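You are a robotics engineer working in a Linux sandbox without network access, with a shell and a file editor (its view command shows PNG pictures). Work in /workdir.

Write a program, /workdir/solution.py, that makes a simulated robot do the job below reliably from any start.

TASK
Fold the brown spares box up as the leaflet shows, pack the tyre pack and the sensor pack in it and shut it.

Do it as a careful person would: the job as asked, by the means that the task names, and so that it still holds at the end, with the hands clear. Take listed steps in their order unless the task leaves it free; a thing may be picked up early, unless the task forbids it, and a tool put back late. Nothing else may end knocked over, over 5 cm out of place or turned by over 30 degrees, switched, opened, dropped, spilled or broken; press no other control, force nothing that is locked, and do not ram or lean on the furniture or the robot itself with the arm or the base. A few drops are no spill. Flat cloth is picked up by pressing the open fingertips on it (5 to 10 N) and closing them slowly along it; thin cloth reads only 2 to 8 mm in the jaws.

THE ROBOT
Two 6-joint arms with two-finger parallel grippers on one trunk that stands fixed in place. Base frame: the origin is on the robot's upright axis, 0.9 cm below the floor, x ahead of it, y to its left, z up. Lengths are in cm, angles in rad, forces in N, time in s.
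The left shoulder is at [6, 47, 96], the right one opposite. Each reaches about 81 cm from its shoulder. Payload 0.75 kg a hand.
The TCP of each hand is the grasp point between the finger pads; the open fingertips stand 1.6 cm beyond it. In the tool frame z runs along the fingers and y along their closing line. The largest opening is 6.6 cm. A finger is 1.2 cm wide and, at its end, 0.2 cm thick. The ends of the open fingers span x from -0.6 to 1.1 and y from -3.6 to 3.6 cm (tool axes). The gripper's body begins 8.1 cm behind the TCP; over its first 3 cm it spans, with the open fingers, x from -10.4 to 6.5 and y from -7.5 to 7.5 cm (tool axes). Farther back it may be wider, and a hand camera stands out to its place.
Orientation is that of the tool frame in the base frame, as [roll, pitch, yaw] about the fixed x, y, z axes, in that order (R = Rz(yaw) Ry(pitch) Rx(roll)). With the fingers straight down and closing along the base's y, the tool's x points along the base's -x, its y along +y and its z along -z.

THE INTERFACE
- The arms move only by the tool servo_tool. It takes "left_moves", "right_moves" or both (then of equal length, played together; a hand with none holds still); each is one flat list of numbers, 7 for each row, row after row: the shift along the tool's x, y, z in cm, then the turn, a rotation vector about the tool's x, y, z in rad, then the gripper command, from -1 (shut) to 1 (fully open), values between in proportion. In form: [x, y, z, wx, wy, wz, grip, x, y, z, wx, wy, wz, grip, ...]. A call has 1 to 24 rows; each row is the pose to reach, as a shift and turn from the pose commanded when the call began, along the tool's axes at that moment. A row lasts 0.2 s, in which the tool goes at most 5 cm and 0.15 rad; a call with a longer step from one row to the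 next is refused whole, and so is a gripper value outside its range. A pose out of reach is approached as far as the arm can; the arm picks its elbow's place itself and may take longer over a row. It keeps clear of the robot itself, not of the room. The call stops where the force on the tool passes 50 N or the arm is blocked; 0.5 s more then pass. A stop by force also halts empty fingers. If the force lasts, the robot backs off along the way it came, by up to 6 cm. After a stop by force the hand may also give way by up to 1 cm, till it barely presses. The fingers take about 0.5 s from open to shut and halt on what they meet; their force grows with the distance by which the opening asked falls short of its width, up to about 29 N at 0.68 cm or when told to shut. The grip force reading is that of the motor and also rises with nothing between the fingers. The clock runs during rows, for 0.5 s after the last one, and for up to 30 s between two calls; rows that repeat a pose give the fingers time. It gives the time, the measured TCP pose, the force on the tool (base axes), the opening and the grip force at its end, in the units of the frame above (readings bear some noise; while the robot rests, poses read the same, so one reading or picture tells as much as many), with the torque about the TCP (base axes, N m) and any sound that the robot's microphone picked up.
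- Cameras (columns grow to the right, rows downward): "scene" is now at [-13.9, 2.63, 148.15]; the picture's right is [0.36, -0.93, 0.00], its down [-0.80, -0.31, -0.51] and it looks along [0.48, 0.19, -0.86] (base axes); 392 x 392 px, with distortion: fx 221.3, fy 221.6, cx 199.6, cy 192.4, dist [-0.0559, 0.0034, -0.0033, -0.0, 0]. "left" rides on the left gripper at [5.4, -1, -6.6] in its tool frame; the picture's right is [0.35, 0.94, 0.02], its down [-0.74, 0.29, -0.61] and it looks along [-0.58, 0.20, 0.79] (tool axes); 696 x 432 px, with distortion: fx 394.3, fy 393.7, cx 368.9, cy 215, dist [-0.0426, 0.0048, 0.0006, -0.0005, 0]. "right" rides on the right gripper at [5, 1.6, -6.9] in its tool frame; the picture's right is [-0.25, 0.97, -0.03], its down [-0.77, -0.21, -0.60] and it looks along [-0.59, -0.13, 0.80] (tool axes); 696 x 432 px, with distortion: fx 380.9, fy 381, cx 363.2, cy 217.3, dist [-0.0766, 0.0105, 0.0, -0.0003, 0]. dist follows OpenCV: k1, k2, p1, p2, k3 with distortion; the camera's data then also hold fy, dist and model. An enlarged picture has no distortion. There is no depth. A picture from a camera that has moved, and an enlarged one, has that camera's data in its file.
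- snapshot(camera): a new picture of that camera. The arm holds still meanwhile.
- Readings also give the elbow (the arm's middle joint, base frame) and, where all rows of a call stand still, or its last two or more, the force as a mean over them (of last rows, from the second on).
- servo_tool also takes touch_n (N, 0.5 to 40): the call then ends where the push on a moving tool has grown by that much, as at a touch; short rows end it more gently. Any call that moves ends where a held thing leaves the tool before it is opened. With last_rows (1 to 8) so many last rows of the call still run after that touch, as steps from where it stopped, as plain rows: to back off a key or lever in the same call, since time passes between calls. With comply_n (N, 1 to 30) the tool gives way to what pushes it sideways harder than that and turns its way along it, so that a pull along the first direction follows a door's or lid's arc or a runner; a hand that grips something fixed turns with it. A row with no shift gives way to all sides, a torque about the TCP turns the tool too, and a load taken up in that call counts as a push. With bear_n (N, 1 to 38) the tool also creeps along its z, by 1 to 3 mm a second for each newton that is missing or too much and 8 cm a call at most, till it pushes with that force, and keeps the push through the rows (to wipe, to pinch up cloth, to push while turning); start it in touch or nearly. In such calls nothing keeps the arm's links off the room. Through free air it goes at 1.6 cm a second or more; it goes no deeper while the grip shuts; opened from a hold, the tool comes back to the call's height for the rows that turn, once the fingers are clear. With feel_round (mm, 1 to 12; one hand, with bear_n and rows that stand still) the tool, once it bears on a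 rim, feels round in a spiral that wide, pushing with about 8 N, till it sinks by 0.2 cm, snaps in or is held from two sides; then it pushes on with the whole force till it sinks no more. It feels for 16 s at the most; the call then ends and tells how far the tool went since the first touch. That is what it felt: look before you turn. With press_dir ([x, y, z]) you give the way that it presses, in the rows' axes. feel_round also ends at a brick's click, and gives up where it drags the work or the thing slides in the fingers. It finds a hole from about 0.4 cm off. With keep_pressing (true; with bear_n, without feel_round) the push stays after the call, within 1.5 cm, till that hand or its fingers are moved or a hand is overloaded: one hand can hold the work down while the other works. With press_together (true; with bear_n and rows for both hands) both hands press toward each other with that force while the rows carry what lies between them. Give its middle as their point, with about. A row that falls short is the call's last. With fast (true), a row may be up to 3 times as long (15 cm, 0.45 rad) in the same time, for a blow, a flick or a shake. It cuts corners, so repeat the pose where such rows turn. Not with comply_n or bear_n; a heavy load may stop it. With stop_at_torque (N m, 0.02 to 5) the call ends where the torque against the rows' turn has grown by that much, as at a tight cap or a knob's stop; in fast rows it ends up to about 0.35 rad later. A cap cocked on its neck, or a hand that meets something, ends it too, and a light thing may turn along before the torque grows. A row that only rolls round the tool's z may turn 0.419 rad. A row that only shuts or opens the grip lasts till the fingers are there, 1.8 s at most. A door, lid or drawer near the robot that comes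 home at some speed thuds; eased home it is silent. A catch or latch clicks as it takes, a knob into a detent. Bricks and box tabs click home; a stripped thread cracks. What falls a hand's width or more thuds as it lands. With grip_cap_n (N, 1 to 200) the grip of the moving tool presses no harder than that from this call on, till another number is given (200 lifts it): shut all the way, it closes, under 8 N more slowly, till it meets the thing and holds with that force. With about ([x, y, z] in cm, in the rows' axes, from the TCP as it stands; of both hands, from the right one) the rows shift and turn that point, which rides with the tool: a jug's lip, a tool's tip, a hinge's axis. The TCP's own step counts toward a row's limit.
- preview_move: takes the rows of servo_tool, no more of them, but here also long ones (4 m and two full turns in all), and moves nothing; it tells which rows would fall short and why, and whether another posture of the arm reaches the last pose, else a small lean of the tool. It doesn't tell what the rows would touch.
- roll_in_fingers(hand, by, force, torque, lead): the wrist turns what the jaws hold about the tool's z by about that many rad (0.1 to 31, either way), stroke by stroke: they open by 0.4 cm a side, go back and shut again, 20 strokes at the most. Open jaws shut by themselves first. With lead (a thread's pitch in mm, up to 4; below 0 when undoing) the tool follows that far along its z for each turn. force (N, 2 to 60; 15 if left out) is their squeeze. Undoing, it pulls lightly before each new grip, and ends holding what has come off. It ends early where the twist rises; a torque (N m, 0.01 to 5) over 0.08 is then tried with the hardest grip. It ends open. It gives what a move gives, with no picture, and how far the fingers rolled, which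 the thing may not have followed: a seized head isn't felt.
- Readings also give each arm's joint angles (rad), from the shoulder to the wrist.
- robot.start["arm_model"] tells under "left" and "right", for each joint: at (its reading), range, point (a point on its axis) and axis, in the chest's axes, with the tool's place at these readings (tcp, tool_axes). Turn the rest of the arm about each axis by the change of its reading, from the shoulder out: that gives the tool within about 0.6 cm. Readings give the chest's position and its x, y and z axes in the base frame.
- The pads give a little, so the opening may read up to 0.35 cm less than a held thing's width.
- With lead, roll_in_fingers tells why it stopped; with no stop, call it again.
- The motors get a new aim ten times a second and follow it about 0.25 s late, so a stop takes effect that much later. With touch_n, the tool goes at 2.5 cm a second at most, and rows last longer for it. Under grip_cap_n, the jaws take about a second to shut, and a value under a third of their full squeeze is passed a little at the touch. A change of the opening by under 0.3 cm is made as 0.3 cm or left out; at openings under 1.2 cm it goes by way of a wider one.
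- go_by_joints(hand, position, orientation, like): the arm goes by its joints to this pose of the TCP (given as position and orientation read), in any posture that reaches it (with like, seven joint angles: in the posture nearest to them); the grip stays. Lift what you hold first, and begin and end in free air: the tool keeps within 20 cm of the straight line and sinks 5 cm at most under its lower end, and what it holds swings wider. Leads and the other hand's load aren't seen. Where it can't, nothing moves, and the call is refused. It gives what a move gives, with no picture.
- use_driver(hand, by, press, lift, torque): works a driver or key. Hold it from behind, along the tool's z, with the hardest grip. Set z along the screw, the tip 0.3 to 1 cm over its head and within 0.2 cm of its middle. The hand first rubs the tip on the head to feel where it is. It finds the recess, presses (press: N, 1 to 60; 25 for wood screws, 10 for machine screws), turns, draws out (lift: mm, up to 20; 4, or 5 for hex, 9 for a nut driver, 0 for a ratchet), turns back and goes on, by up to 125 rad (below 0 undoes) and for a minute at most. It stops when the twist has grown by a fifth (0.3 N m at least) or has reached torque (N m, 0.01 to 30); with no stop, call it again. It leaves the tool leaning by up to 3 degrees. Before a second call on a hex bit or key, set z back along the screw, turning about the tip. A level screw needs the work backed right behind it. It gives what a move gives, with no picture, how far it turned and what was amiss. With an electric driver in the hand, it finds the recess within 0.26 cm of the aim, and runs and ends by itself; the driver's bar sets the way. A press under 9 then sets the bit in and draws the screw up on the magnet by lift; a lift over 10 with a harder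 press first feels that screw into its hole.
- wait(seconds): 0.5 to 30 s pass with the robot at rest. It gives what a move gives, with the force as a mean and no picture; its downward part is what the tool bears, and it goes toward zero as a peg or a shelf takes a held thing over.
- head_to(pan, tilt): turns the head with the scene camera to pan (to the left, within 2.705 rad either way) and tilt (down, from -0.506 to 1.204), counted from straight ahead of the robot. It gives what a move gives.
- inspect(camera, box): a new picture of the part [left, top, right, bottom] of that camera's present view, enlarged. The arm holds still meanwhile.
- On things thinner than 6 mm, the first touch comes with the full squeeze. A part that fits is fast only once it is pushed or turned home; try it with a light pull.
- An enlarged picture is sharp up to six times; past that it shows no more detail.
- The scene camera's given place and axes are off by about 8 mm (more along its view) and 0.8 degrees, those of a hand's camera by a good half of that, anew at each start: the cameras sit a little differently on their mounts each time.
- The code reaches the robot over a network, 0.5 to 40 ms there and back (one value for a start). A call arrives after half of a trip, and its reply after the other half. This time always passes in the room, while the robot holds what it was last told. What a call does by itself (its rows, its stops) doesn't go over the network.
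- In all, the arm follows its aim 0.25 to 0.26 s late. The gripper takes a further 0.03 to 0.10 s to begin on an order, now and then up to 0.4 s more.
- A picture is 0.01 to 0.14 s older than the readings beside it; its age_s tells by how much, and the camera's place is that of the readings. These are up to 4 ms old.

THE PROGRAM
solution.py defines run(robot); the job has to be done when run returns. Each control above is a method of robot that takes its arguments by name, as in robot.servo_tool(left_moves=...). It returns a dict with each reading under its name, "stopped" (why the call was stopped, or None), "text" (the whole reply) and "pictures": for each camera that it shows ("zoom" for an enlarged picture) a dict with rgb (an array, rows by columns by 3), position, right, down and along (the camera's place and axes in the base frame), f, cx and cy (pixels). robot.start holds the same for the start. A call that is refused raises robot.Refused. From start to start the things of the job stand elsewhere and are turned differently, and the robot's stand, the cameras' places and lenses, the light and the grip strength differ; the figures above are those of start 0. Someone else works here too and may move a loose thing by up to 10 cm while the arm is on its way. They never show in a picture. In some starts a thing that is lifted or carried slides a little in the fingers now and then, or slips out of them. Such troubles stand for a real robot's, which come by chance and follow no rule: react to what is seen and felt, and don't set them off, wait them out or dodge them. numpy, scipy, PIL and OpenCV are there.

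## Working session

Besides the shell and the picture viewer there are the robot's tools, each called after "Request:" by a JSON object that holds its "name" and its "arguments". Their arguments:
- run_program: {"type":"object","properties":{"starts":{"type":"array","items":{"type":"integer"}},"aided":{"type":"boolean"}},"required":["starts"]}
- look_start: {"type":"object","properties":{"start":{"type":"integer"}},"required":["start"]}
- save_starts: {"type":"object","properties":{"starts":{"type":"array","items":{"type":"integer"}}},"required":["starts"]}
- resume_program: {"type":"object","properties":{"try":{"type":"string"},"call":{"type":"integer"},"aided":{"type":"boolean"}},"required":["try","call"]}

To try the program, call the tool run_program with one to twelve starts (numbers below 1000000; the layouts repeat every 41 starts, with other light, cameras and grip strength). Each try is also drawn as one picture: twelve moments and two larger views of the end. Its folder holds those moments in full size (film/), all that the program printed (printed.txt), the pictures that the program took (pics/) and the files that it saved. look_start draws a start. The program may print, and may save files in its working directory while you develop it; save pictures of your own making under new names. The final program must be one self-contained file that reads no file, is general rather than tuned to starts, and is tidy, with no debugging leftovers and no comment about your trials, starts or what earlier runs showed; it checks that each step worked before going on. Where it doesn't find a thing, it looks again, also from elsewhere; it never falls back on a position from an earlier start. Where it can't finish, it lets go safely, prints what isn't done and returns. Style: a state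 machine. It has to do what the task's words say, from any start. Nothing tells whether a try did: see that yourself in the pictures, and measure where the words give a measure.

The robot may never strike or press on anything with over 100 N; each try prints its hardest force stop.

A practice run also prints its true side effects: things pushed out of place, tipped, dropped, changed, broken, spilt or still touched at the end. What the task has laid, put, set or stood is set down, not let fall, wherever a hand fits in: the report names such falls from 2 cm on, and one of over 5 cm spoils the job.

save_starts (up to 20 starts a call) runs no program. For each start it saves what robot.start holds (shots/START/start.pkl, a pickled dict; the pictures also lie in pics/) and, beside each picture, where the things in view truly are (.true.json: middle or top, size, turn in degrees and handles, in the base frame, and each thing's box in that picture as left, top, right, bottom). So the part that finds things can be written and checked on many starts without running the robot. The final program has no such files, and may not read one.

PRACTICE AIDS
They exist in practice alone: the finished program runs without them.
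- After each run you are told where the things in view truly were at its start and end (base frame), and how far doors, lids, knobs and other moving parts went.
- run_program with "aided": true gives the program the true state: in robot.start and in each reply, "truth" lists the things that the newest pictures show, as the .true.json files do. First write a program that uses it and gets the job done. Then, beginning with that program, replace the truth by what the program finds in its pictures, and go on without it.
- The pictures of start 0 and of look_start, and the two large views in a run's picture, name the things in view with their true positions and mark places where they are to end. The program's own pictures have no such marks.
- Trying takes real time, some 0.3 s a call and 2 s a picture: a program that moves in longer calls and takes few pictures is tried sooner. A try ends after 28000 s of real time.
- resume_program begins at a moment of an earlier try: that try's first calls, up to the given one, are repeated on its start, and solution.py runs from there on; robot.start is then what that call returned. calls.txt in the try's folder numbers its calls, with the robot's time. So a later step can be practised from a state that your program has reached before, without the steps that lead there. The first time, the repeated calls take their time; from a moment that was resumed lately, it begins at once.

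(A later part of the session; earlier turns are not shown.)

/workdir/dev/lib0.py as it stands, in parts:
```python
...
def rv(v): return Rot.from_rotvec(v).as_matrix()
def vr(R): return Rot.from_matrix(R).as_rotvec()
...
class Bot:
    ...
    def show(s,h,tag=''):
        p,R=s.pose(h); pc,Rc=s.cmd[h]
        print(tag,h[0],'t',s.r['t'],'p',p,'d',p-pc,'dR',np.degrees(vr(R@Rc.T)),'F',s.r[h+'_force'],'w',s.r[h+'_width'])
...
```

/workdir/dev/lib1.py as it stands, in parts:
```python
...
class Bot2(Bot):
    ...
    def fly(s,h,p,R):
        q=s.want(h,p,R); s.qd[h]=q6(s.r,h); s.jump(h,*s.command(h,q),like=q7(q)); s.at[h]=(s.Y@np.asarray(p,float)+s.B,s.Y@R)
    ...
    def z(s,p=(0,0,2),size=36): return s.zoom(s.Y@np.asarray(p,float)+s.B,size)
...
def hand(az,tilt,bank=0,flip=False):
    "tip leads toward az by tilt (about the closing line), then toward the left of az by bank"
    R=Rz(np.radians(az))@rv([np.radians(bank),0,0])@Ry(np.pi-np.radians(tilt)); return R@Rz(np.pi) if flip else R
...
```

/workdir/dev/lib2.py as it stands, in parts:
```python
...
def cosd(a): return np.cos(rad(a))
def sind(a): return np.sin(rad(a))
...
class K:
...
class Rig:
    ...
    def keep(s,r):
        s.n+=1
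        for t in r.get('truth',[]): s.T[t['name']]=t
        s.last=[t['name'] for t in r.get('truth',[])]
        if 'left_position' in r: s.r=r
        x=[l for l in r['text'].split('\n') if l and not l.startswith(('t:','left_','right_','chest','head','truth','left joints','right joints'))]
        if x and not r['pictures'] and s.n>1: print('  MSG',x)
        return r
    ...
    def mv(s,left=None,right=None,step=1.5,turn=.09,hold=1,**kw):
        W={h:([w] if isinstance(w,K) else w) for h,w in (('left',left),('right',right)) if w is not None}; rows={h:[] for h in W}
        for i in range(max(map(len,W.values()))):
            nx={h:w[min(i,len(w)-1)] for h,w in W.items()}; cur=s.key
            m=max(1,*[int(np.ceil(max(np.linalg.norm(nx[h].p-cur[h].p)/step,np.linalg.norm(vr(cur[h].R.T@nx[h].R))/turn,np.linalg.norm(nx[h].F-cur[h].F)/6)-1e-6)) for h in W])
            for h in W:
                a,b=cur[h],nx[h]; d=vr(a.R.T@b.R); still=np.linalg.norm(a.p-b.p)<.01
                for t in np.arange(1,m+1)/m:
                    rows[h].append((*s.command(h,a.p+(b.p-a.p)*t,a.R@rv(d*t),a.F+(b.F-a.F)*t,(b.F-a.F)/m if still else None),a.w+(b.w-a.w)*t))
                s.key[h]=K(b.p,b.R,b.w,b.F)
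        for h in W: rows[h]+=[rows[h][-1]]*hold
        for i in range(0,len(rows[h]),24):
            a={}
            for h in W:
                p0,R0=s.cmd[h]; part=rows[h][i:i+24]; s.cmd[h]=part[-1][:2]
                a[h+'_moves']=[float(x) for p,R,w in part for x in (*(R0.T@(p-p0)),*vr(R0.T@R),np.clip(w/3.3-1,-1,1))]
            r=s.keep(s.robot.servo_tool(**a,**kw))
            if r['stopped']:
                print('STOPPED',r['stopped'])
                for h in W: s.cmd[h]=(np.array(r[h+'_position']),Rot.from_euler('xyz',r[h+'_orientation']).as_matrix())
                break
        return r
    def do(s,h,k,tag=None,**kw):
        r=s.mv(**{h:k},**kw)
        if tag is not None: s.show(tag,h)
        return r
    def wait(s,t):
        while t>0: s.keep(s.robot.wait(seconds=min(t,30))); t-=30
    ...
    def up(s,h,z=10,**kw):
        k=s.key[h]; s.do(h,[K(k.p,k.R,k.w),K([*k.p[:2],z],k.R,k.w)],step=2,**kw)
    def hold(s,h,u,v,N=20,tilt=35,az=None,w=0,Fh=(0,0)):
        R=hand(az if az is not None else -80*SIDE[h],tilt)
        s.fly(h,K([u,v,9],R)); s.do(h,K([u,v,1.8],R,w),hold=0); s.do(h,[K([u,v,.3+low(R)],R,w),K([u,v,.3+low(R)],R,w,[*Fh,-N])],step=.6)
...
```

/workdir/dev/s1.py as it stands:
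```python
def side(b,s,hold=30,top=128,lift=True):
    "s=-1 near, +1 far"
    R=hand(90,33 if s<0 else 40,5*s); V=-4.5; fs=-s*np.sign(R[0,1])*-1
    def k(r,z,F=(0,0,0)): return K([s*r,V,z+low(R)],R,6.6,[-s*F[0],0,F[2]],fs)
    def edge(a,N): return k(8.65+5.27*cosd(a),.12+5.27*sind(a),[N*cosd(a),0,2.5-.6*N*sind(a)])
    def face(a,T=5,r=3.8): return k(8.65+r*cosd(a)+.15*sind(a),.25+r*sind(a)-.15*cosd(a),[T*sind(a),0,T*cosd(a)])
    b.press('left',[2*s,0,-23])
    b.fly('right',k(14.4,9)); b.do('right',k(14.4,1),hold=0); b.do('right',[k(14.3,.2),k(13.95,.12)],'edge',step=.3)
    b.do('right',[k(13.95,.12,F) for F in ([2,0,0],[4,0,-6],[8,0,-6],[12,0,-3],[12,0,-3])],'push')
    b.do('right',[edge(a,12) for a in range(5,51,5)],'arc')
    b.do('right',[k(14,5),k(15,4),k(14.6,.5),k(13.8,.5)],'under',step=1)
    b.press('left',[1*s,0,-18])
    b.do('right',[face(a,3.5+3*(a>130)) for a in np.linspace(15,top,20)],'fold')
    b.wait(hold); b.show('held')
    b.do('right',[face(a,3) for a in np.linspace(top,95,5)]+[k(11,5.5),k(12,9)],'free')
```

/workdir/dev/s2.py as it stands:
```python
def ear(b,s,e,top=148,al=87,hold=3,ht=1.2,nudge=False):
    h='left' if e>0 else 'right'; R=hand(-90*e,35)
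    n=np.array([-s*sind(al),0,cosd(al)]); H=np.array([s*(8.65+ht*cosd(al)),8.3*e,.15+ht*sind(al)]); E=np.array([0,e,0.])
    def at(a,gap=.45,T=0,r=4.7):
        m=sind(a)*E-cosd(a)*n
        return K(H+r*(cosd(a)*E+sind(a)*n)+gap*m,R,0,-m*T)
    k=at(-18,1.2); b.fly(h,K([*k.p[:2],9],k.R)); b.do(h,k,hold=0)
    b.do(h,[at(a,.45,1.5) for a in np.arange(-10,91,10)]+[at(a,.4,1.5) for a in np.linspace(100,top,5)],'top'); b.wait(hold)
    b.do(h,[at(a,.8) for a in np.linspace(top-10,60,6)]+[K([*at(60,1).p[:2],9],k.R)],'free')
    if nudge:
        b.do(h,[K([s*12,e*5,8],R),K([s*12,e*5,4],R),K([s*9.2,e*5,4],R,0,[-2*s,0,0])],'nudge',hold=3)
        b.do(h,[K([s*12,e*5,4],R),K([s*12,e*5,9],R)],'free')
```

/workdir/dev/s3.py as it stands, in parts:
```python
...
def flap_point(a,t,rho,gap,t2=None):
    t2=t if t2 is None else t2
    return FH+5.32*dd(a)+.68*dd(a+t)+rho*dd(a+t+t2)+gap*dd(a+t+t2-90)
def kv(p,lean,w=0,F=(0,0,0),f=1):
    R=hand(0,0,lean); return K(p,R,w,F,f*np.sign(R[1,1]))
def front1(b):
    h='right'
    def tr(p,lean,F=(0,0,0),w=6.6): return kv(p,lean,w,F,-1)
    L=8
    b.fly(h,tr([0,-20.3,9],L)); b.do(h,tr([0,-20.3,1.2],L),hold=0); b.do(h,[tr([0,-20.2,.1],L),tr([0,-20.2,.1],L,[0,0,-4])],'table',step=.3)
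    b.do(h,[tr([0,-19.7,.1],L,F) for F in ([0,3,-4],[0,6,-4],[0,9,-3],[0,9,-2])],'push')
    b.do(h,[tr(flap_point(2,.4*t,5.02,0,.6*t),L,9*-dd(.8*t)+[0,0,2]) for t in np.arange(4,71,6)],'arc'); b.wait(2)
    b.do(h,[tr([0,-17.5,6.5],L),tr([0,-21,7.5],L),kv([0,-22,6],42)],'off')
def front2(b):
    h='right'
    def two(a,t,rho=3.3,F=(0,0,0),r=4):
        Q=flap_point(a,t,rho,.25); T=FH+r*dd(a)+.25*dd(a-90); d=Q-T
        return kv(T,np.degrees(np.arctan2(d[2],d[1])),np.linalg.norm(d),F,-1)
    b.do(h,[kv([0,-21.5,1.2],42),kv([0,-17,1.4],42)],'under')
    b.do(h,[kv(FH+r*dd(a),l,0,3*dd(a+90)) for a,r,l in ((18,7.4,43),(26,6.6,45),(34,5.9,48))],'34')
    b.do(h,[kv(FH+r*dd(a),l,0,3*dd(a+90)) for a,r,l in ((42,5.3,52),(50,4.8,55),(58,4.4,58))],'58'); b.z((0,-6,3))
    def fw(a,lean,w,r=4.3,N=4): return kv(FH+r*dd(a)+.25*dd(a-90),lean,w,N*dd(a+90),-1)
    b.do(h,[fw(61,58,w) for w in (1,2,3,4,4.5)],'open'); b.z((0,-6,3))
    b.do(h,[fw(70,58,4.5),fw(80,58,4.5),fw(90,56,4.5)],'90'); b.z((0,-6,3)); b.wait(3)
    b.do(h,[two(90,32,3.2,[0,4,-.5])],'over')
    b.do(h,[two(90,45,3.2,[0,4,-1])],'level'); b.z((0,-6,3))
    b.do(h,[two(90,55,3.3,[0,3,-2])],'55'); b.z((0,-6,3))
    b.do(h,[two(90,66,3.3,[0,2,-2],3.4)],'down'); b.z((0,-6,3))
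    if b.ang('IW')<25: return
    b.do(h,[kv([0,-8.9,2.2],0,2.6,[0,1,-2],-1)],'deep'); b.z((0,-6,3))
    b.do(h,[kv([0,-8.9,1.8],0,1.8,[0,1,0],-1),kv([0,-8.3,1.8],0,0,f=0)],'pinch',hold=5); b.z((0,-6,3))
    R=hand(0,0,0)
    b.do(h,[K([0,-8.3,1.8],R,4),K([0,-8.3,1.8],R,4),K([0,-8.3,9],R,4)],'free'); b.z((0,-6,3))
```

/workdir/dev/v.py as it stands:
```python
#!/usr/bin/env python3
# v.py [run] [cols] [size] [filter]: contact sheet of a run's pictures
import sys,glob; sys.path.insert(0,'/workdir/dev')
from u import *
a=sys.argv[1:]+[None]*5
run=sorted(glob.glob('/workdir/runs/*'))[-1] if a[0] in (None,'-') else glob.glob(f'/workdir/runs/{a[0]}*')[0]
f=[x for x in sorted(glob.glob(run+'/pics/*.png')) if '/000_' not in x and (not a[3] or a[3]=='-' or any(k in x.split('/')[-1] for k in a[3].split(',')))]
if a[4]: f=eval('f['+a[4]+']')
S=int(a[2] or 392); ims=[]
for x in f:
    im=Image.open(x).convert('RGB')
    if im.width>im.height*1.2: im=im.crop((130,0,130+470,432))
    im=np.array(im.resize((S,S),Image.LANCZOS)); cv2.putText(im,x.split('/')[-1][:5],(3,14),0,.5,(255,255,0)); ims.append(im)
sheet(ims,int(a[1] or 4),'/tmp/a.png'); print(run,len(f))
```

Request:
{"name": "run_program", "arguments": {"starts": [18], "aided": true}}

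```text
start 18: the program ran to its end; ended at 200 s after 91 calls; force stops 0; side effects: none; picture: runs/029_start18/film.png
truly, at the start (base frame, cm): brown spares box middle [39.9, 3.4, 74.7], turned 6.0 degrees; tyre pack middle [34.4, -36.0, 75.5], turned -93.0 degrees; brown spares box inside top [39.8, 3.5, 74.9], turned 6.0 degrees; sensor pack middle [40.4, -24.4, 75.4], turned 104.0 degrees; brown spares box back wall middle [38.7, 14.6, 74.7], turned to -0.0 degrees (shut 90.0, open 0.0); brown spares box left side middle [28.6, 2.2, 74.7], turned to 0.0 degrees (shut 90.0, open 0.0); brown spares box left back ear middle [27.5, 13.4, 74.7], turned to 0.0 degrees (shut 90.0, open 0.0); brown spares box right side middle [51.1, 4.5, 74.7], turned to -0.0 degrees (shut 90.0, open 0.0); brown spares box front wall middle [41.0, -7.9, 74.7], turned to -0.0 degrees (shut 90.0, open 0.0); brown spares box left front ear middle [29.8, -9.0, 74.7], turned to -0.0 degrees (shut 90.0, open 0.0); brown spares box right back ear middle [49.9, 15.7, 74.7], turned to 0.0 degrees (shut 90.0, open 0.0); brown spares box lid middle [37.6, 25.4, 74.7], turned to 0.0 degrees (shut 90.0, open 0.0); brown spares box left lid wing middle [27.4, 24.7, 74.7], turned to 0.0 degrees (shut 90.0, open 0.0); brown spares box wall top middle [41.3, -10.9, 74.7], turned to -0.0 degrees (shut 90.0, open 0.0); brown spares box inner wall middle [41.6, -13.8, 74.7], turned to -0.0 degrees (shut 90.0, open 0.0); brown spares box right front ear middle [52.2, -6.7, 74.7], turned to -0.0 degrees (shut 90.0, open 0.0)
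truly, at the end (base frame, cm): brown spares box middle [40.0, 3.4, 74.7], turned 6.0 degrees; tyre pack middle [34.4, -36.0, 75.5], turned -93.0 degrees; brown spares box inside top [40.0, 3.6, 74.9], turned 6.0 degrees; sensor pack middle [40.4, -24.4, 75.4], turned 104.0 degrees; brown spares box left front ear middle [34.9, -6.1, 77.6], turned to 78.4 degrees (shut 90.0, open 0.0); brown spares box front wall middle [41.1, -7.9, 74.8], turned to 3.0 degrees (shut 90.0, open 0.0); brown spares box right front ear middle [46.9, -5.0, 77.6], turned to 77.0 degrees (shut 90.0, open 0.0); brown spares box inner wall middle [41.5, -11.6, 78.1], turned to 3.5 degrees (shut 90.0, open 0.0); brown spares box wall top middle [41.4, -10.6, 75.3], turned to 64.5 degrees (shut 90.0, open 0.0); brown spares box left side middle [31.2, 2.5, 77.4], turned to 85.9 degrees (shut 90.0, open 0.0); brown spares box left back ear middle [33.3, 11.5, 77.6], turned to 82.5 degrees (shut 90.0, open 0.0); brown spares box right back ear middle [45.1, 12.7, 77.6], turned to 80.6 degrees (shut 90.0, open 0.0); brown spares box right side middle [48.9, 4.2, 77.4], turned to 84.7 degrees (shut 90.0, open 0.0); brown spares box back wall middle [38.9, 14.7, 74.7], turned to 0.0 degrees (shut 90.0, open 0.0); brown spares box lid middle [37.9, 25.4, 74.7], turned to -0.0 degrees (shut 90.0, open 0.0); brown spares box left lid wing middle [27.6, 24.8, 74.7], turned to 0.0 degrees (shut 90.0, open 0.0)
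truly, parts that move: brown spares box back wall turns from 90 (shut) to 0 (open) degrees: -0 at the start, -0 to -0 on the way, 0 at the end; brown spares box left side turns from 90 (shut) to 0 (open) degrees: 0 at the start, 0 to 145.6 on the way, 85.9 at the end; brown spares box left back ear turns from 90 (shut) to 0 (open) degrees: 0 at the start, -26.3 to 145 on the way, 82.5 at the end; brown spares box right side turns from 90 (shut) to 0 (open) degrees: -0 at the start, -0 to 144.1 on the way, 84.7 at the end; brown spares box front wall turns from 90 (shut) to 0 (open) degrees: -0 at the start, -0 to 19.5 on the way, 3 at the end; brown spares box left front ear turns from 90 (shut) to 0 (open) degrees: -0 at the start, -26.3 to 137.9 on the way, 78.4 at the end; brown spares box right back ear turns from 90 (shut) to 0 (open) degrees: 0 at the start, -21.7 to 141.9 on the way, 80.6 at the end; brown spares box lid turns from 90 (shut) to 0 (open) degrees: 0 at the start, 0 to 0 on the way, -0 at the end
```

```bash
cd /workdir/dev && ./o | grep -v -e edge -e push -e under -e arc; python3 v.py - 4 330
```

```text
#13 t25 fold  r p[-1.8 -4.4  3.4] e[0.3 0.1 0.7] w6.60 LS=143 LFE=-15 LBE=-15 |box [0.1 0.2 0.1] 1 0
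#14 t38 held  LS=146 LFE=-26 LBE=-26 |box [0.1 0.2 0.1] 1 0
#15 t41 free  r p[-8.7 -4.4  9.4] e[ 0.   0.1 -0.1] w6.60 LS=87 LFE=-12 LBE=-12 |box [0.1 0.2 0.1] 1 0
#24 t60 fold  r p[ 2.7 -4.6  3.3] e[ 0.7 -0.1  0.7] w6.57 RS=140 LS=87 RFE=-9 LFE=-12 RBE=-9 LBE=-12 |box [-0.1  0.1  0.1] 0 0
#25 t73 held  RS=144 LS=87 RFE=-22 LFE=-12 RBE=-22 LBE=-12 |box [-0.1  0.1  0.1] 0 0
#26 t75 free  r p[ 8.6 -4.4 10. ] e[-0.1  0.1  0.4] w6.60 RS=86 LS=87 RFE=-9 LFE=-12 RBE=-9 LBE=-12 |box [-0.1  0.1  0.1] 0 0
#27 t78 sides  RS=86 LS=87 RFE=-9 LFE=-12 RBE=-9 LBE=-12 |box [0.  0.  0.1] 0 0
#34 t90 top  l p[-5.9  4.8  1.5] e[-0.5 -0.2  0. ] w0.00 RS=86 LS=79 RFE=-9 LFE=-12 RBE=-9 LBE=145 |box [0.  0.  0.1] 0 0
#36 t97 free  l p[-5.  11.6  8.9] e[ 0.2  0.1 -0.1] w0.00 RS=86 LS=79 RFE=-9 LFE=-12 RBE=-9 LBE=82 |box [0.  0.  0.1] 0 0
#39 t104 top  l p[5.6 5.1 1.6] e[0.3 0.1 0.1] w0.00 RS=80 LS=79 RFE=-9 LFE=-12 RBE=142 LBE=82 |box [0.  0.  0.1] 0 0
#41 t110 free  l p[ 5.  11.7  8.9] e[-0.1  0.1 -0.1] w0.00 RS=80 LS=79 RFE=-9 LFE=-12 RBE=81 LBE=82 |box [0.  0.  0.1] 0 0
#49 t125 top  r p[-5.3 -5.1  1.7] e[-0.2  0.2  0.1] w0.00 RS=80 LS=83 RFE=-9 LFE=138 RBE=81 LBE=82 |box [ 0.1 -0.   0.1] 0 0
#51 t132 free  r p[ -5.2 -11.6   9. ] e[-0.  -0.1  0. ] w0.00 RS=80 LS=83 RFE=-9 LFE=78 RBE=81 LBE=82 |box [ 0.1 -0.   0.1] 0 0
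#52 t135 nudge  r p[-9.6 -4.9  4.1] e[-0.4  0.1  0.1] w0.00 RS=80 LS=92 RFE=-9 LFE=78 RBE=81 LBE=82 |box [ 0.1 -0.   0.1] 0 0
#53 t137 free  r p[-12.   -5.    8.9] e[-0.   0.  -0.1] w0.00 RS=80 LS=87 RFE=-9 LFE=78 RBE=81 LBE=82 |box [ 0.1 -0.   0.1] 0 0
#56 t144 top  r p[ 5.3 -5.1  1.9] e[0.1 0.1 0.4] w0.00 RS=82 LS=87 RFE=136 LFE=78 RBE=81 LBE=82 |box [ 0.1 -0.   0.1] 0 0
#58 t151 free  r p[  5.1 -11.4   8.9] e[-0.   0.1 -0.1] w0.00 RS=82 LS=87 RFE=77 LFE=78 RBE=81 LBE=82 |box [ 0.1 -0.   0.1] 0 0
#59 t154 nudge  r p[ 9.7 -5.4  4.2] e[ 0.5 -0.4  0.2] w0.00 RS=92 LS=87 RFE=77 LFE=78 RBE=81 LBE=82 |box [ 0.1 -0.   0.1] 0 0
#60 t156 free  r p[11.9 -4.9  8.6] e[-0.1  0.1 -0.4] w0.00 RS=86 LS=87 RFE=77 LFE=78 RBE=81 LBE=82 |box [ 0.1 -0.   0.1] 0 0
#62 t159 ears  RS=86 LS=87 RFE=77 LFE=78 RBE=81 LBE=82 |box [ 0.1 -0.   0.1] 0 0
#69 t170 table  r p[ -0.1 -17.    0.3] e[-0.1 -0.1 -0.3] w6.57 RS=86 LS=87 RFE=77 LFE=78 RBE=81 LBE=82 |box [ 0.1 -0.   0.1] 0 0
#73 t180 off  r p[ -0.  -21.9   6.2] e[-0.   0.1  0.2] w0.00 RS=86 LS=87 RFE=77 LFE=78 RBE=81 LBE=82 WT=27 IW=2 |box [ 0.1 -0.   0.1] 0 0
#75 t184 34  r p[  0.7 -13.8   3.9] e[ 0.7 -0.3  0.4] w0.00 RS=86 LS=87 RFE=77 LFE=78 RBE=81 LBE=82 FW=15 WT=69 IW=11 |box [ 0.1 -0.   0.1] 0 0
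#76 t185 58  r p[  0.7 -11.3   4.4] e[ 0.7 -0.3  0.5] w0.00 RS=86 LS=87 RFE=77 LFE=78 RBE=81 LBE=82 FW=20 WT=107 IW=11 |box [ 0.1 -0.   0.1] 0 0
#78 t187 open  r p[ 0.5 -9.7  6.2] e[0.5 0.  0.5] w4.52 RS=85 LS=86 RFE=82 LFE=82 RBE=81 LBE=82 FW=15 WT=116 IW=10 |box [ 0.1 -0.   0.1] 0 0
#80 t188 90  r p[ 0.1 -7.4  6.7] e[0.1 0.2 0.4] w4.52 RS=85 LS=86 RFE=90 LFE=90 RBE=81 LBE=82 FW=16 WT=124 IW=10 |box [ 0.1 -0.   0.1] 0 0
#83 t193 over  r p[-0.7 -6.2  6.2] e[-0.7  1.   0.3] w4.79 RS=85 LS=86 RFE=77 LFE=78 RBE=81 LBE=82 FW=3 WT=66 IW=4 |box [ 0.1 -0.   0.1] 0 0
#84 t194 level  r p[-0.8 -5.8  5.3] e[-0.8  1.1  0.2] w4.49 RS=85 LS=86 RFE=77 LFE=78 RBE=81 LBE=82 FW=3 WT=64 IW=4 |box [ 0.1 -0.   0.1] 0 0
#86 t196 55  r p[-0.7 -6.1  4.5] e[-0.7  0.8 -0. ] w4.19 RS=85 LS=86 RFE=77 LFE=78 RBE=81 LBE=82 FW=3 WT=64 IW=4 |box [ 0.1 -0.   0.1] 0 0
#88 t197 down  r p[-0.5 -6.5  3.5] e[-0.5  0.7 -0.1] w3.50 RS=85 LS=86 RFE=77 LFE=78 RBE=81 LBE=82 FW=3 WT=64 IW=4 |box [ 0.1 -0.   0.1] 0 0
#91 t200 end  RS=85 LS=86 RFE=77 LFE=78 RBE=81 LBE=82 FW=3 WT=64 IW=4 |box [ 0.1 -0.   0.1] 0 0
/workdir/runs/029_start18 9
```

```bash
cd /workdir/dev && python3 - <<'EOF'
s=open('s3.py').read()
s=s.replace("kv([0,-21.5,1.2],42),kv([0,-17,1.4],42)]","kv([0,-21.5,1.1],42),kv([0,-17,.9],42),kv([0,-14.8,.8],42,0,[0,2,1])]")
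s=s.replace("((18,7.4,43),(26,6.6,45),(34,5.9,48))","((11,5.9,42),(18,5.7,43),(26,5.5,45),(34,5.2,48))").replace("((42,5.3,52),(50,4.8,55),(58,4.4,58))","((42,4.9,52),(50,4.5,55),(58,4.2,58))")
open('s3.py','w').write(s)
EOF
cp r.py r_full.py
cat > r.py <<'EOF'
def run(robot):
    b=Rig(robot)
    b.fly('right',K([0,-20,11],hand(0,0,25))); b.hold('left',0,2.3,22,40)
    front1(b); front2(b)
    b.up('left'); b.z(); b.show('end')
EOF
./mk s1.py s2.py s3.py r.py
```

```text
(no output)
```

Request:
{"name": "resume_program", "arguments": {"try": "029_start18", "call": 62, "aided": true}}

```text
start 18: the program ran to its end; ended at 207 s after 36 calls; force stops 0; side effects: none; picture: runs/030_start18/film.png
truly, at the start (base frame, cm): brown spares box middle [39.9, 3.4, 74.7], turned 6.0 degrees; tyre pack middle [34.4, -36.0, 75.5], turned -93.0 degrees; brown spares box inside top [39.8, 3.5, 74.9], turned 6.0 degrees; sensor pack middle [40.4, -24.4, 75.4], turned 104.0 degrees; brown spares box back wall middle [38.7, 14.6, 74.7], turned to -0.0 degrees (shut 90.0, open 0.0); brown spares box left side middle [28.6, 2.2, 74.7], turned to 0.0 degrees (shut 90.0, open 0.0); brown spares box left back ear middle [27.5, 13.4, 74.7], turned to 0.0 degrees (shut 90.0, open 0.0); brown spares box right side middle [51.1, 4.5, 74.7], turned to -0.0 degrees (shut 90.0, open 0.0); brown spares box front wall middle [41.0, -7.9, 74.7], turned to -0.0 degrees (shut 90.0, open 0.0); brown spares box left front ear middle [29.8, -9.0, 74.7], turned to -0.0 degrees (shut 90.0, open 0.0); brown spares box right back ear middle [49.9, 15.7, 74.7], turned to 0.0 degrees (shut 90.0, open 0.0); brown spares box lid middle [37.6, 25.4, 74.7], turned to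 0.0 degrees (shut 90.0, open 0.0); brown spares box left lid wing middle [27.4, 24.7, 74.7], turned to 0.0 degrees (shut 90.0, open 0.0); brown spares box wall top middle [41.3, -10.9, 74.7], turned to -0.0 degrees (shut 90.0, open 0.0); brown spares box inner wall middle [41.6, -13.8, 74.7], turned to -0.0 degrees (shut 90.0, open 0.0); brown spares box right front ear middle [52.2, -6.7, 74.7], turned to -0.0 degrees (shut 90.0, open 0.0)
truly, at the end (base frame, cm): brown spares box middle [40.1, 3.4, 74.7], turned 6.0 degrees; tyre pack middle [34.4, -36.0, 75.5], turned -93.0 degrees; brown spares box inside top [40.1, 3.6, 74.9], turned 6.0 degrees; sensor pack middle [40.4, -24.4, 75.4], turned 104.0 degrees; brown spares box inner wall middle [41.1, -6.7, 81.3], turned to 55.8 degrees (shut 90.0, open 0.0); brown spares box wall top middle [41.3, -8.6, 79.2], turned to 29.0 degrees (shut 90.0, open 0.0); brown spares box front wall middle [41.1, -6.9, 76.8], turned to 51.7 degrees (shut 90.0, open 0.0); brown spares box right front ear middle [47.0, -4.7, 77.7], turned to 82.2 degrees (shut 90.0, open 0.0); brown spares box left front ear middle [34.9, -5.9, 77.7], turned to 82.2 degrees (shut 90.0, open 0.0); brown spares box left back ear middle [33.2, 11.5, 77.7], turned to 82.5 degrees (shut 90.0, open 0.0); brown spares box right back ear middle [45.3, 12.7, 77.7], turned to 80.6 degrees (shut 90.0, open 0.0); brown spares box left side middle [31.2, 2.5, 77.4], turned to 83.5 degrees (shut 90.0, open 0.0); brown spares box right side middle [49.0, 4.3, 77.4], turned to 83.5 degrees (shut 90.0, open 0.0); brown spares box back wall middle [39.0, 14.7, 74.7], turned to 0.0 degrees (shut 90.0, open 0.0); brown spares box lid middle [37.9, 25.4, 74.7],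 turned to -0.0 degrees (shut 90.0, open 0.0); brown spares box left lid wing middle [27.7, 24.7, 74.7], turned to 0.0 degrees (shut 90.0, open 0.0)
truly, parts that move: brown spares box back wall turns from 90 (shut) to 0 (open) degrees: -0 at the start, -0 to -0 on the way, 0 at the end; brown spares box left side turns from 90 (shut) to 0 (open) degrees: 0 at the start, 0 to 145.6 on the way, 83.5 at the end; brown spares box left back ear turns from 90 (shut) to 0 (open) degrees: 0 at the start, -26.3 to 145 on the way, 82.5 at the end; brown spares box right side turns from 90 (shut) to 0 (open) degrees: -0 at the start, -0 to 144.1 on the way, 83.5 at the end; brown spares box front wall turns from 90 (shut) to 0 (open) degrees: -0 at the start, -0 to 91.8 on the way, 51.7 at the end; brown spares box left front ear turns from 90 (shut) to 0 (open) degrees: -0 at the start, -26.3 to 137.9 on the way, 82.2 at the end; brown spares box right back ear turns from 90 (shut) to 0 (open) degrees: 0 at the start, -21.7 to 141.9 on the way, 80.6 at the end; brown spares box lid turns from 90 (shut) to 0 (open) degrees: 0 at the start, 0 to 0 on the way, -0 at the end
```

```bash
cd /workdir/dev && ./o | sed 's/RBE=[0-9]* LBE=[0-9]* //'; python3 v.py - 4 330
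```

```text
#8 t170 table  r p[ -0.1 -17.1   0.3] e[-0.1 -0.1 -0.2] w6.60 RS=86 LS=87 RFE=77 LFE=78 |box [0.  0.  0.1] 0 0
#9 t171 push  r p[ -0.2 -16.4   0.4] e[-0.2  0.1 -0.1] w6.60 RS=86 LS=87 RFE=77 LFE=78 |box [0.  0.  0.1] 0 0
#10 t174 arc  r p[ -0.2 -12.7   5.9] e[-0.2  0.1 -0. ] w6.60 RS=86 LS=87 RFE=77 LFE=78 WT=56 IW=15 |box [0.  0.  0.1] 0 0
#12 t180 off  r p[ -0.1 -22.    6. ] e[-0.1  0.   0. ] w0.00 RS=86 LS=87 RFE=77 LFE=78 WT=28 IW=2 |box [0.  0.  0.1] 0 0
#13 t183 under  r p[  0.1 -14.8   1.1] e[ 0.1 -0.   0.3] w0.00 RS=86 LS=87 RFE=77 LFE=78 FW=8 WT=50 IW=10 |box [0.  0.  0.1] 0 0
#14 t184 34  r p[  0.3 -13.7   3.1] e[ 0.3 -0.7  0. ] w0.00 RS=86 LS=86 RFE=77 LFE=78 FW=28 WT=42 IW=4 |box [0.  0.  0.1] 0 0
#15 t186 58  r p[  0.3 -10.6   4.9] e[0.3 0.3 1.2] w0.00 RS=80 LS=81 RFE=85 LFE=85 FW=69 WT=29 IW=4 |box [0.  0.  0.1] 0 0
#17 t187 open  r p[-0.3 -9.1  6.1] e[-0.3  0.7  0.4] w4.49 RS=80 LS=81 RFE=88 LFE=88 FW=84 WT=32 IW=4 |box [0.  0.  0.1] 0 0
#19 t189 90  r p[-0.3 -7.3  6.3] e[-0.3  0.3 -0. ] w4.52 RS=80 LS=81 RFE=97 LFE=98 FW=91 WT=37 IW=6 |box [0.  0.  0.1] 0 0
#22 t193 over  r p[-0.3 -6.9  6. ] e[-0.3  0.3  0. ] w4.88 RS=80 LS=81 RFE=99 LFE=100 FW=92 WT=46 IW=10 |box [0.  0.  0.1] 0 0
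#23 t195 level  r p[-0.3 -6.7  5.4] e[-0.3  0.2  0.3] w4.55 RS=81 LS=81 RFE=98 LFE=100 FW=92 WT=43 IW=36 |box [0.  0.  0.1] 0 0
#25 t196 55  r p[-0.2 -6.7  5. ] e[-0.2  0.2  0.5] w3.96 RS=81 LS=81 RFE=96 LFE=97 FW=91 WT=36 IW=61 |box [0.  0.  0.1] 0 0
#27 t198 down  r p[-0.2 -6.9  4.8] e[-0.2  0.3  1.1] w3.63 RS=82 LS=82 RFE=94 LFE=94 FW=91 WT=29 IW=80 |box [0.  0.  0.1] 0 0
#29 t199 deep  r p[-0.3 -7.1  4.5] e[-0.3  0.5  2.3] w3.14 RS=82 LS=82 RFE=93 LFE=93 FW=91 WT=26 IW=90 |box [0.  0.  0.1] 0 0
#31 t201 pinch  r p[-0.2 -7.5  4.6] e[-0.2  0.8  2.8] w2.21 RS=83 LS=83 RFE=92 LFE=92 FW=91 WT=21 IW=105 |box [0.  0.  0.1] 0 0
#33 t204 free  r p[-0.  -8.2  9. ] e[-0.   0.1 -0. ] w4.03 RS=84 LS=84 RFE=82 LFE=82 FW=52 WT=29 IW=56 |box [0.  0.  0.1] 0 0
#36 t207 end  RS=84 LS=84 RFE=82 LFE=82 FW=52 WT=29 IW=56 |box [ 0.1 -0.   0.1] 0 0
/workdir/runs/030_start18 12
```

View /tmp/a.png

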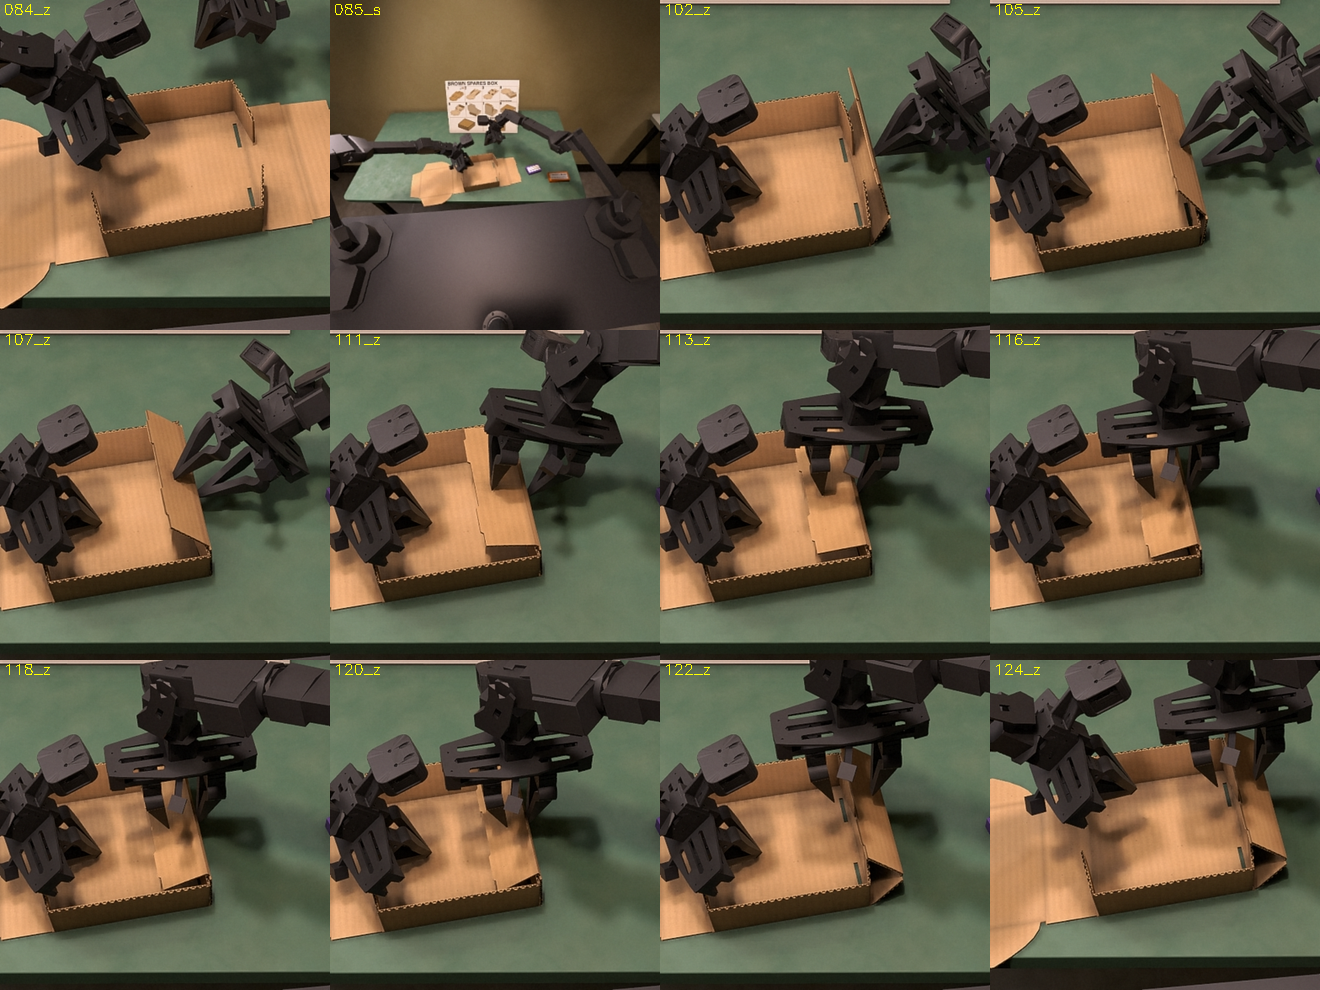

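```bash
cd /workdir/dev && python3 - <<'EOF'
s=open('s3.py').read()
i=s.index("    b.do(h,[fw(70,58,4.5)")
s=s[:i]+'''    def roll(t,T,F,a=87,rho=2.9):
        Q=flap_point(a,min(t*.85,88),rho,.2,t-min(t*.85,88)); T=np.array([0,*T]); d=Q-T
        return kv(T,np.degrees(np.arctan2(d[2],d[1])),np.linalg.norm(d),[0,*F],-1)
    b.do(h,[roll(45,(-9.8,3.8),(2,-.5)),roll(60,(-9.7,3.2),(2,-1))],'60')
    b.do(h,[roll(75,(-9.6,2.8),(2,-1.5)),roll(90,(-9.5,2.4),(2,-2))],'90'); b.z((0,-6,3))
    b.do(h,[roll(105,(-9.3,2.3),(2,-2)),roll(120,(-9.1,2.3),(1.5,-2.5))],'120'); b.z((0,-6,3))
    b.do(h,[roll(135,(-9,2.3),(1,-3)),roll(150,(-8.9,2.3),(1,-3))],'150'); b.z((0,-6,3))
    b.do(h,[roll(165,(-8.9,2.3),(.5,-3),88)],'165'); b.z((0,-6,3))
    R=hand(0,0,0)
    b.do(h,[K([0,-8.3,2.4],R,1,[0,0,-3]),K([0,-8.3,2.4],R,0,[0,0,-3])],'pinch',hold=5); b.z((0,-6,3))
    b.do(h,[K([0,-8.3,2.4],R,4),K([0,-8.3,2.4],R,4),K([0,-8.3,9],R,4)],'free'); b.z((0,-6,3))
'''
open('s3.py','w').write(s)
EOF
./mk s1.py s2.py s3.py r.py
```

```text
(no output)
```

Request:
{"name": "resume_program", "arguments": {"try": "029_start18", "call": 62, "aided": true}}

```text
start 18: the program ran to its end; ended at 202 s after 33 calls; force stops 0; side effects: none; picture: runs/031_start18/film.png
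truly, at the start (base frame, cm): brown spares box middle [39.9, 3.4, 74.7], turned 6.0 degrees; tyre pack middle [34.4, -36.0, 75.5], turned -93.0 degrees; brown spares box inside top [39.8, 3.5, 74.9], turned 6.0 degrees; sensor pack middle [40.4, -24.4, 75.4], turned 104.0 degrees; brown spares box back wall middle [38.7, 14.6, 74.7], turned to -0.0 degrees (shut 90.0, open 0.0); brown spares box left side middle [28.6, 2.2, 74.7], turned to 0.0 degrees (shut 90.0, open 0.0); brown spares box left back ear middle [27.5, 13.4, 74.7], turned to 0.0 degrees (shut 90.0, open 0.0); brown spares box right side middle [51.1, 4.5, 74.7], turned to -0.0 degrees (shut 90.0, open 0.0); brown spares box front wall middle [41.0, -7.9, 74.7], turned to -0.0 degrees (shut 90.0, open 0.0); brown spares box left front ear middle [29.8, -9.0, 74.7], turned to -0.0 degrees (shut 90.0, open 0.0); brown spares box right back ear middle [49.9, 15.7, 74.7], turned to 0.0 degrees (shut 90.0, open 0.0); brown spares box lid middle [37.6, 25.4, 74.7], turned to 0.0 degrees (shut 90.0, open 0.0); brown spares box left lid wing middle [27.4, 24.7, 74.7], turned to 0.0 degrees (shut 90.0, open 0.0); brown spares box wall top middle [41.3, -10.9, 74.7], turned to -0.0 degrees (shut 90.0, open 0.0); brown spares box inner wall middle [41.6, -13.8, 74.7], turned to -0.0 degrees (shut 90.0, open 0.0); brown spares box right front ear middle [52.2, -6.7, 74.7], turned to -0.0 degrees (shut 90.0, open 0.0)
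truly, at the end (base frame, cm): brown spares box middle [40.3, 3.7, 74.7], turned 6.0 degrees; tyre pack middle [34.4, -36.0, 75.5], turned -93.0 degrees; brown spares box inside top [40.3, 3.9, 74.9], turned 6.0 degrees; sensor pack middle [40.4, -24.4, 75.4], turned 104.0 degrees; brown spares box inner wall middle [41.5, -6.4, 81.1], turned to 61.2 degrees (shut 90.0, open 0.0); brown spares box wall top middle [41.7, -8.3, 79.1], turned to 28.1 degrees (shut 90.0, open 0.0); brown spares box front wall middle [41.5, -6.6, 76.7], turned to 49.7 degrees (shut 90.0, open 0.0); brown spares box left front ear middle [35.4, -5.5, 77.6], turned to 83.8 degrees (shut 90.0, open 0.0); brown spares box right front ear middle [47.2, -4.2, 77.6], turned to 83.8 degrees (shut 90.0, open 0.0); brown spares box left side middle [31.5, 2.7, 77.4], turned to 86.0 degrees (shut 90.0, open 0.0); brown spares box right side middle [49.1, 4.7, 77.4], turned to 85.9 degrees (shut 90.0, open 0.0); brown spares box right back ear middle [45.2, 13.2, 77.6], turned to 80.5 degrees (shut 90.0, open 0.0); brown spares box left back ear middle [33.4, 11.7, 77.6], turned to 82.4 degrees (shut 90.0, open 0.0); brown spares box back wall middle [39.1, 15.0, 74.7], turned to -0.0 degrees (shut 90.0, open 0.0); brown spares box lid middle [37.8, 25.7, 74.7], turned to 0.0 degrees (shut 90.0, open 0.0); brown spares box right lid wing middle [48.0, 27.2, 74.7], turned to 0.0 degrees (shut 90.0, open 0.0)
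truly, parts that move: brown spares box back wall turns from 90 (shut) to 0 (open) degrees: -0 at the start, -0.2 to -0 on the way, -0 at the end; brown spares box left side turns from 90 (shut) to 0 (open) degrees: 0 at the start, 0 to 87.2 on the way, 86 at the end; brown spares box left back ear turns from 90 (shut) to 0 (open) degrees: 0 at the start, 0 to 82.5 on the way, 82.4 at the end; brown spares box right side turns from 90 (shut) to 0 (open) degrees: -0 at the start, -0 to 86.1 on the way, 85.9 at the end; brown spares box front wall turns from 90 (shut) to 0 (open) degrees: -0 at the start, -0 to 91.6 on the way, 49.7 at the end; brown spares box left front ear turns from 90 (shut) to 0 (open) degrees: -0 at the start, -0 to 99.6 on the way, 83.8 at the end; brown spares box right back ear turns from 90 (shut) to 0 (open) degrees: 0 at the start, 0 to 80.6 on the way, 80.5 at the end; brown spares box lid turns from 90 (shut) to 0 (open) degrees: 0 at the start, 0 to 0 on the way, 0 at the end
```

```bash
cd /workdir/dev && ./o | sed 's/RBE=[0-9]* LBE=[0-9]* //' | tail -n +6; python3 v.py - 4 330
```

```text
#14 t184 34  r p[  0.3 -13.7   2.9] e[ 0.3 -0.8 -0.1] w0.00 RS=86 LS=87 RFE=77 LFE=78 FW=27 WT=40 IW=4 |box [0.  0.  0.1] 0 0
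#15 t186 58  r p[  0.4 -10.2   5.7] e[0.4 0.7 2. ] w0.00 RS=80 LS=81 RFE=85 LFE=86 FW=71 WT=41 IW=4 |box [0.  0.1 0.1] 0 0
#17 t188 open  r p[-0.1 -9.2  6.1] e[-0.1  0.6  0.4] w4.46 RS=80 LS=81 RFE=88 LFE=88 FW=81 WT=34 IW=5 |box [0.  0.1 0.1] 0 0
#19 t189 60  r p[-0.1 -7.7  5.6] e[-0.1  0.2  0.2] w5.78 RS=80 LS=81 RFE=96 LFE=95 FW=90 WT=41 IW=8 |box [0.  0.1 0.1] 0 0
#20 t190 90  r p[-0.1 -7.1  4.7] e[-0.1  0.4  0.5] w5.51 RS=80 LS=82 RFE=98 LFE=100 FW=92 WT=42 IW=34 |box [0.  0.1 0.1] 0 0
  MSG ['stopped in row 4 (right hand): the held thing left the tool; the commanded pose is now the measured one']
STOPPED stopped in row 4 (right hand): the held thing left the tool; the commanded pose is now the measured one
#22 t192 120  r p[-0.1 -6.8  4.1] e[-0.1  0.5  0.7] w4.22 RS=82 LS=82 RFE=94 LFE=94 FW=91 WT=35 IW=70 |box [0.  0.1 0.1] 0 0
#24 t194 150  r p[ 0.2 -7.3  3.9] e[0.2 0.4 1.1] w2.90 RS=83 LS=83 RFE=89 LFE=89 FW=89 WT=28 IW=98 |box [0.3 0.2 0.1] 0 0
#26 t195 165  r p[ 0.2 -7.4  3.9] e[0.2 0.6 1.3] w2.54 RS=84 LS=84 RFE=89 LFE=89 FW=89 WT=28 IW=105 |box [0.3 0.2 0.1] 0 0
#28 t198 pinch  r p[ 0.4 -7.8  3.8] e[0.4 0.5 1.4] w1.72 RS=86 LS=86 RFE=90 LFE=90 FW=89 WT=38 IW=114 |box [0.4 0.2 0.1] 1 0
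#30 t200 free  r p[ 0.2 -7.9  9.9] e[0.2 0.4 0.9] w4.03 RS=86 LS=86 RFE=84 LFE=84 FW=50 WT=28 IW=61 |box [0.3 0.3 0.1] 0 0
#33 t202 end  RS=86 LS=86 RFE=84 LFE=84 FW=50 WT=28 IW=61 |box [0.3 0.3 0.1] 0 0
/workdir/runs/031_start18 11
```

```bash
cd /workdir/dev && python3 - <<'EOF'
s=open('lib2.py').read()
old=s[s.index("        for i in range(0,len(rows[h]),24):"):s.index("    def do(s,h,k,tag=None")]
new='''        i=0
        while i<len(rows[h]):
            a={}
            for h in W:
                p0,R0=s.cmd[h]; part=rows[h][i:i+24]; s.cmd[h]=part[-1][:2]
                a[h+'_moves']=[float(x) for p,R,w in part for x in (*(R0.T@(p-p0)),*vr(R0.T@R),np.clip(w/3.3-1,-1,1))]
            r=s.keep(s.robot.servo_tool(**a,**kw))
            if r['stopped']:
                for h in W: s.cmd[h]=(np.array(r[h+'_position']),Rot.from_euler('xyz',r[h+'_orientation']).as_matrix())
                if 'held thing' not in r['stopped']: raise Exception(r['stopped'])
                n=int(r['stopped'].split('row ')[1].split()[0].strip(':'))
                for h in W:
                    rest=rows[h][i+n-1:]; p0,R0=s.cmd[h]; p,R,w=rest[0]
                    rows[h]=[((p+p0)/2,R0@rv(vr(R0.T@R)/2),w)]+rest
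                i=0
            else: i+=24
        return r
'''
s=s.replace(old,new); open('lib2.py','w').write(s)
EOF
cat > s3.py <<'EOF'
def dd(a): return np.array([0,-cosd(a),sind(a)])
FH=np.array([0,-8.65,.15])
def flap_point(a,t,rho,gap,t2=None):
    t2=t if t2 is None else t2
    return FH+5.32*dd(a)+.68*dd(a+t)+rho*dd(a+t+t2)+gap*dd(a+t+t2-90)
def kv(p,lean,w=0,F=(0,0,0),f=1):
    R=hand(0,0,lean); return K(p,R,w,F,f*np.sign(R[1,1]))
def front1(b,top=135):
    h='right'
    def tr(p,lean,F=(0,0,0),w=6.6): return kv(p,lean,w,F,-1)
    L=8
    b.fly(h,tr([0,-20.3,9],L)); b.do(h,tr([0,-20.3,1.2],L),hold=0); b.do(h,[tr([0,-20.2,.1],L),tr([0,-20.2,.1],L,[0,0,-4])],step=.3)
    b.do(h,[tr([0,-19.7,.1],L,F) for F in ([0,3,-4],[0,6,-4],[0,9,-3],[0,9,-2])])
    b.do(h,[tr(flap_point(2,.4*t,5.02,0,.6*t),L,9*-dd(.8*t)+[0,0,2]) for t in np.arange(4,71,6)],'arc')
    b.do(h,[tr([0,-17.5,5.5],L),tr([0,-20.3,4],L),tr([0,-20.3,1],L),tr([0,-19,1],L)])
    b.do(h,[tr(flap_point(3,t,3.2,.2,0),L,3*dd(t+90)) for t in np.linspace(25,top,12)],'crease'); b.wait(3); b.z((0,-6,3))
    b.do(h,[tr([0,-13,4.2],L),tr([0,-16.5,3.5],L),tr([0,-17,1],L),tr([0,-14.8,.8],L)],'off')
    b.do(h,[tr([0,-14.6,.1],L),tr([0,-14.6,.1],L,[0,0,-4])],'table',step=.3)
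    b.do(h,[tr([0,-14.1,.1],L,F) for F in ([0,3,-4],[0,6,-4],[0,9,-3],[0,9,-2])],'push')
    b.do(h,[tr(FH+5.45*dd(t),L,9*-dd(.8*t)+[0,0,2.5]) for t in np.arange(5,51,5)],'arc'); b.z((0,-6,3))
    b.do(h,[tr([0,-14,4.5],L),tr([0,-15.5,4.5],L),tr([0,-15.5,10],L),kv([0,-19,8],42),kv([0,-17,2],42)],'off')
def front2(b):
    h='right'
    b.do(h,[kv([0,-16,.9],42),kv([0,-13.8,.8],42,0,[0,1,1])],'under')
    b.do(h,[kv(FH+r*dd(a),l,0,3*dd(a+90)) for a,r,l in ((16,4.6,43),(26,4.2,45),(36,3.9,48),(46,3.6,50),(56,3.3,52),(66,3.1,54))],'66'); b.z((0,-6,3))
    def fw(a,lean,w,r=3,N=4): return kv(FH+r*dd(a)+.25*dd(a-90),lean,w,N*dd(a+90),-1)
    b.do(h,[fw(66,54,w) for w in (1,2,3,4,5)],'open'); b.z((0,-6,3))
    b.do(h,[fw(76,54,5,2.8),fw(85,52,5,2.6)],'85'); b.z((0,-6,3))
    def roll(t,T,F,a=87,rho=2.8):
        Q=flap_point(a,min(t*.9,88),rho,.2,t-min(t*.9,88)); T=np.array([0,*T]); d=Q-T
        return kv(T,np.degrees(np.arctan2(d[2],d[1])),np.linalg.norm(d),[0,*F],-1)
    b.do(h,[roll(75,(-9.1,2.7),(3,-.5)),roll(90,(-9.1,2.7),(3,-1.5))],'90'); b.z((0,-6,3))
    b.do(h,[roll(105,(-9.1,2.6),(2,-2)),roll(120,(-9.1,2.5),(1.5,-2.5))],'120'); b.z((0,-6,3))
    b.do(h,[roll(135,(-9,2.4),(1,-3)),roll(150,(-8.9,2.4),(1,-3))],'150'); b.z((0,-6,3))
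    b.do(h,[roll(165,(-8.9,2.4),(.5,-3),88)],'165')
    R=hand(0,0,0)
    b.do(h,[K([0,-8.3,2.4],R,1,[0,0,-3]),K([0,-8.3,2.4],R,0,[0,0,-3])],'pinch',hold=5); b.z((0,-6,3))
    b.do(h,[K([0,-8.3,2.4],R,4),K([0,-8.3,2.4],R,4),K([0,-8.3,9],R,4)],'free'); b.z((0,-6,3))
EOF
cat > r.py <<'EOF'
def run(robot):
    b=Rig(robot)
    b.fly('right',K([0,-20,11],hand(0,0,25))); b.hold('left',0,2.3,22,40)
    front1(b); front2(b)
    b.up('left'); b.show('end')
EOF
./mk s1.py s2.py s3.py r.py
```

```text
(no output)
```

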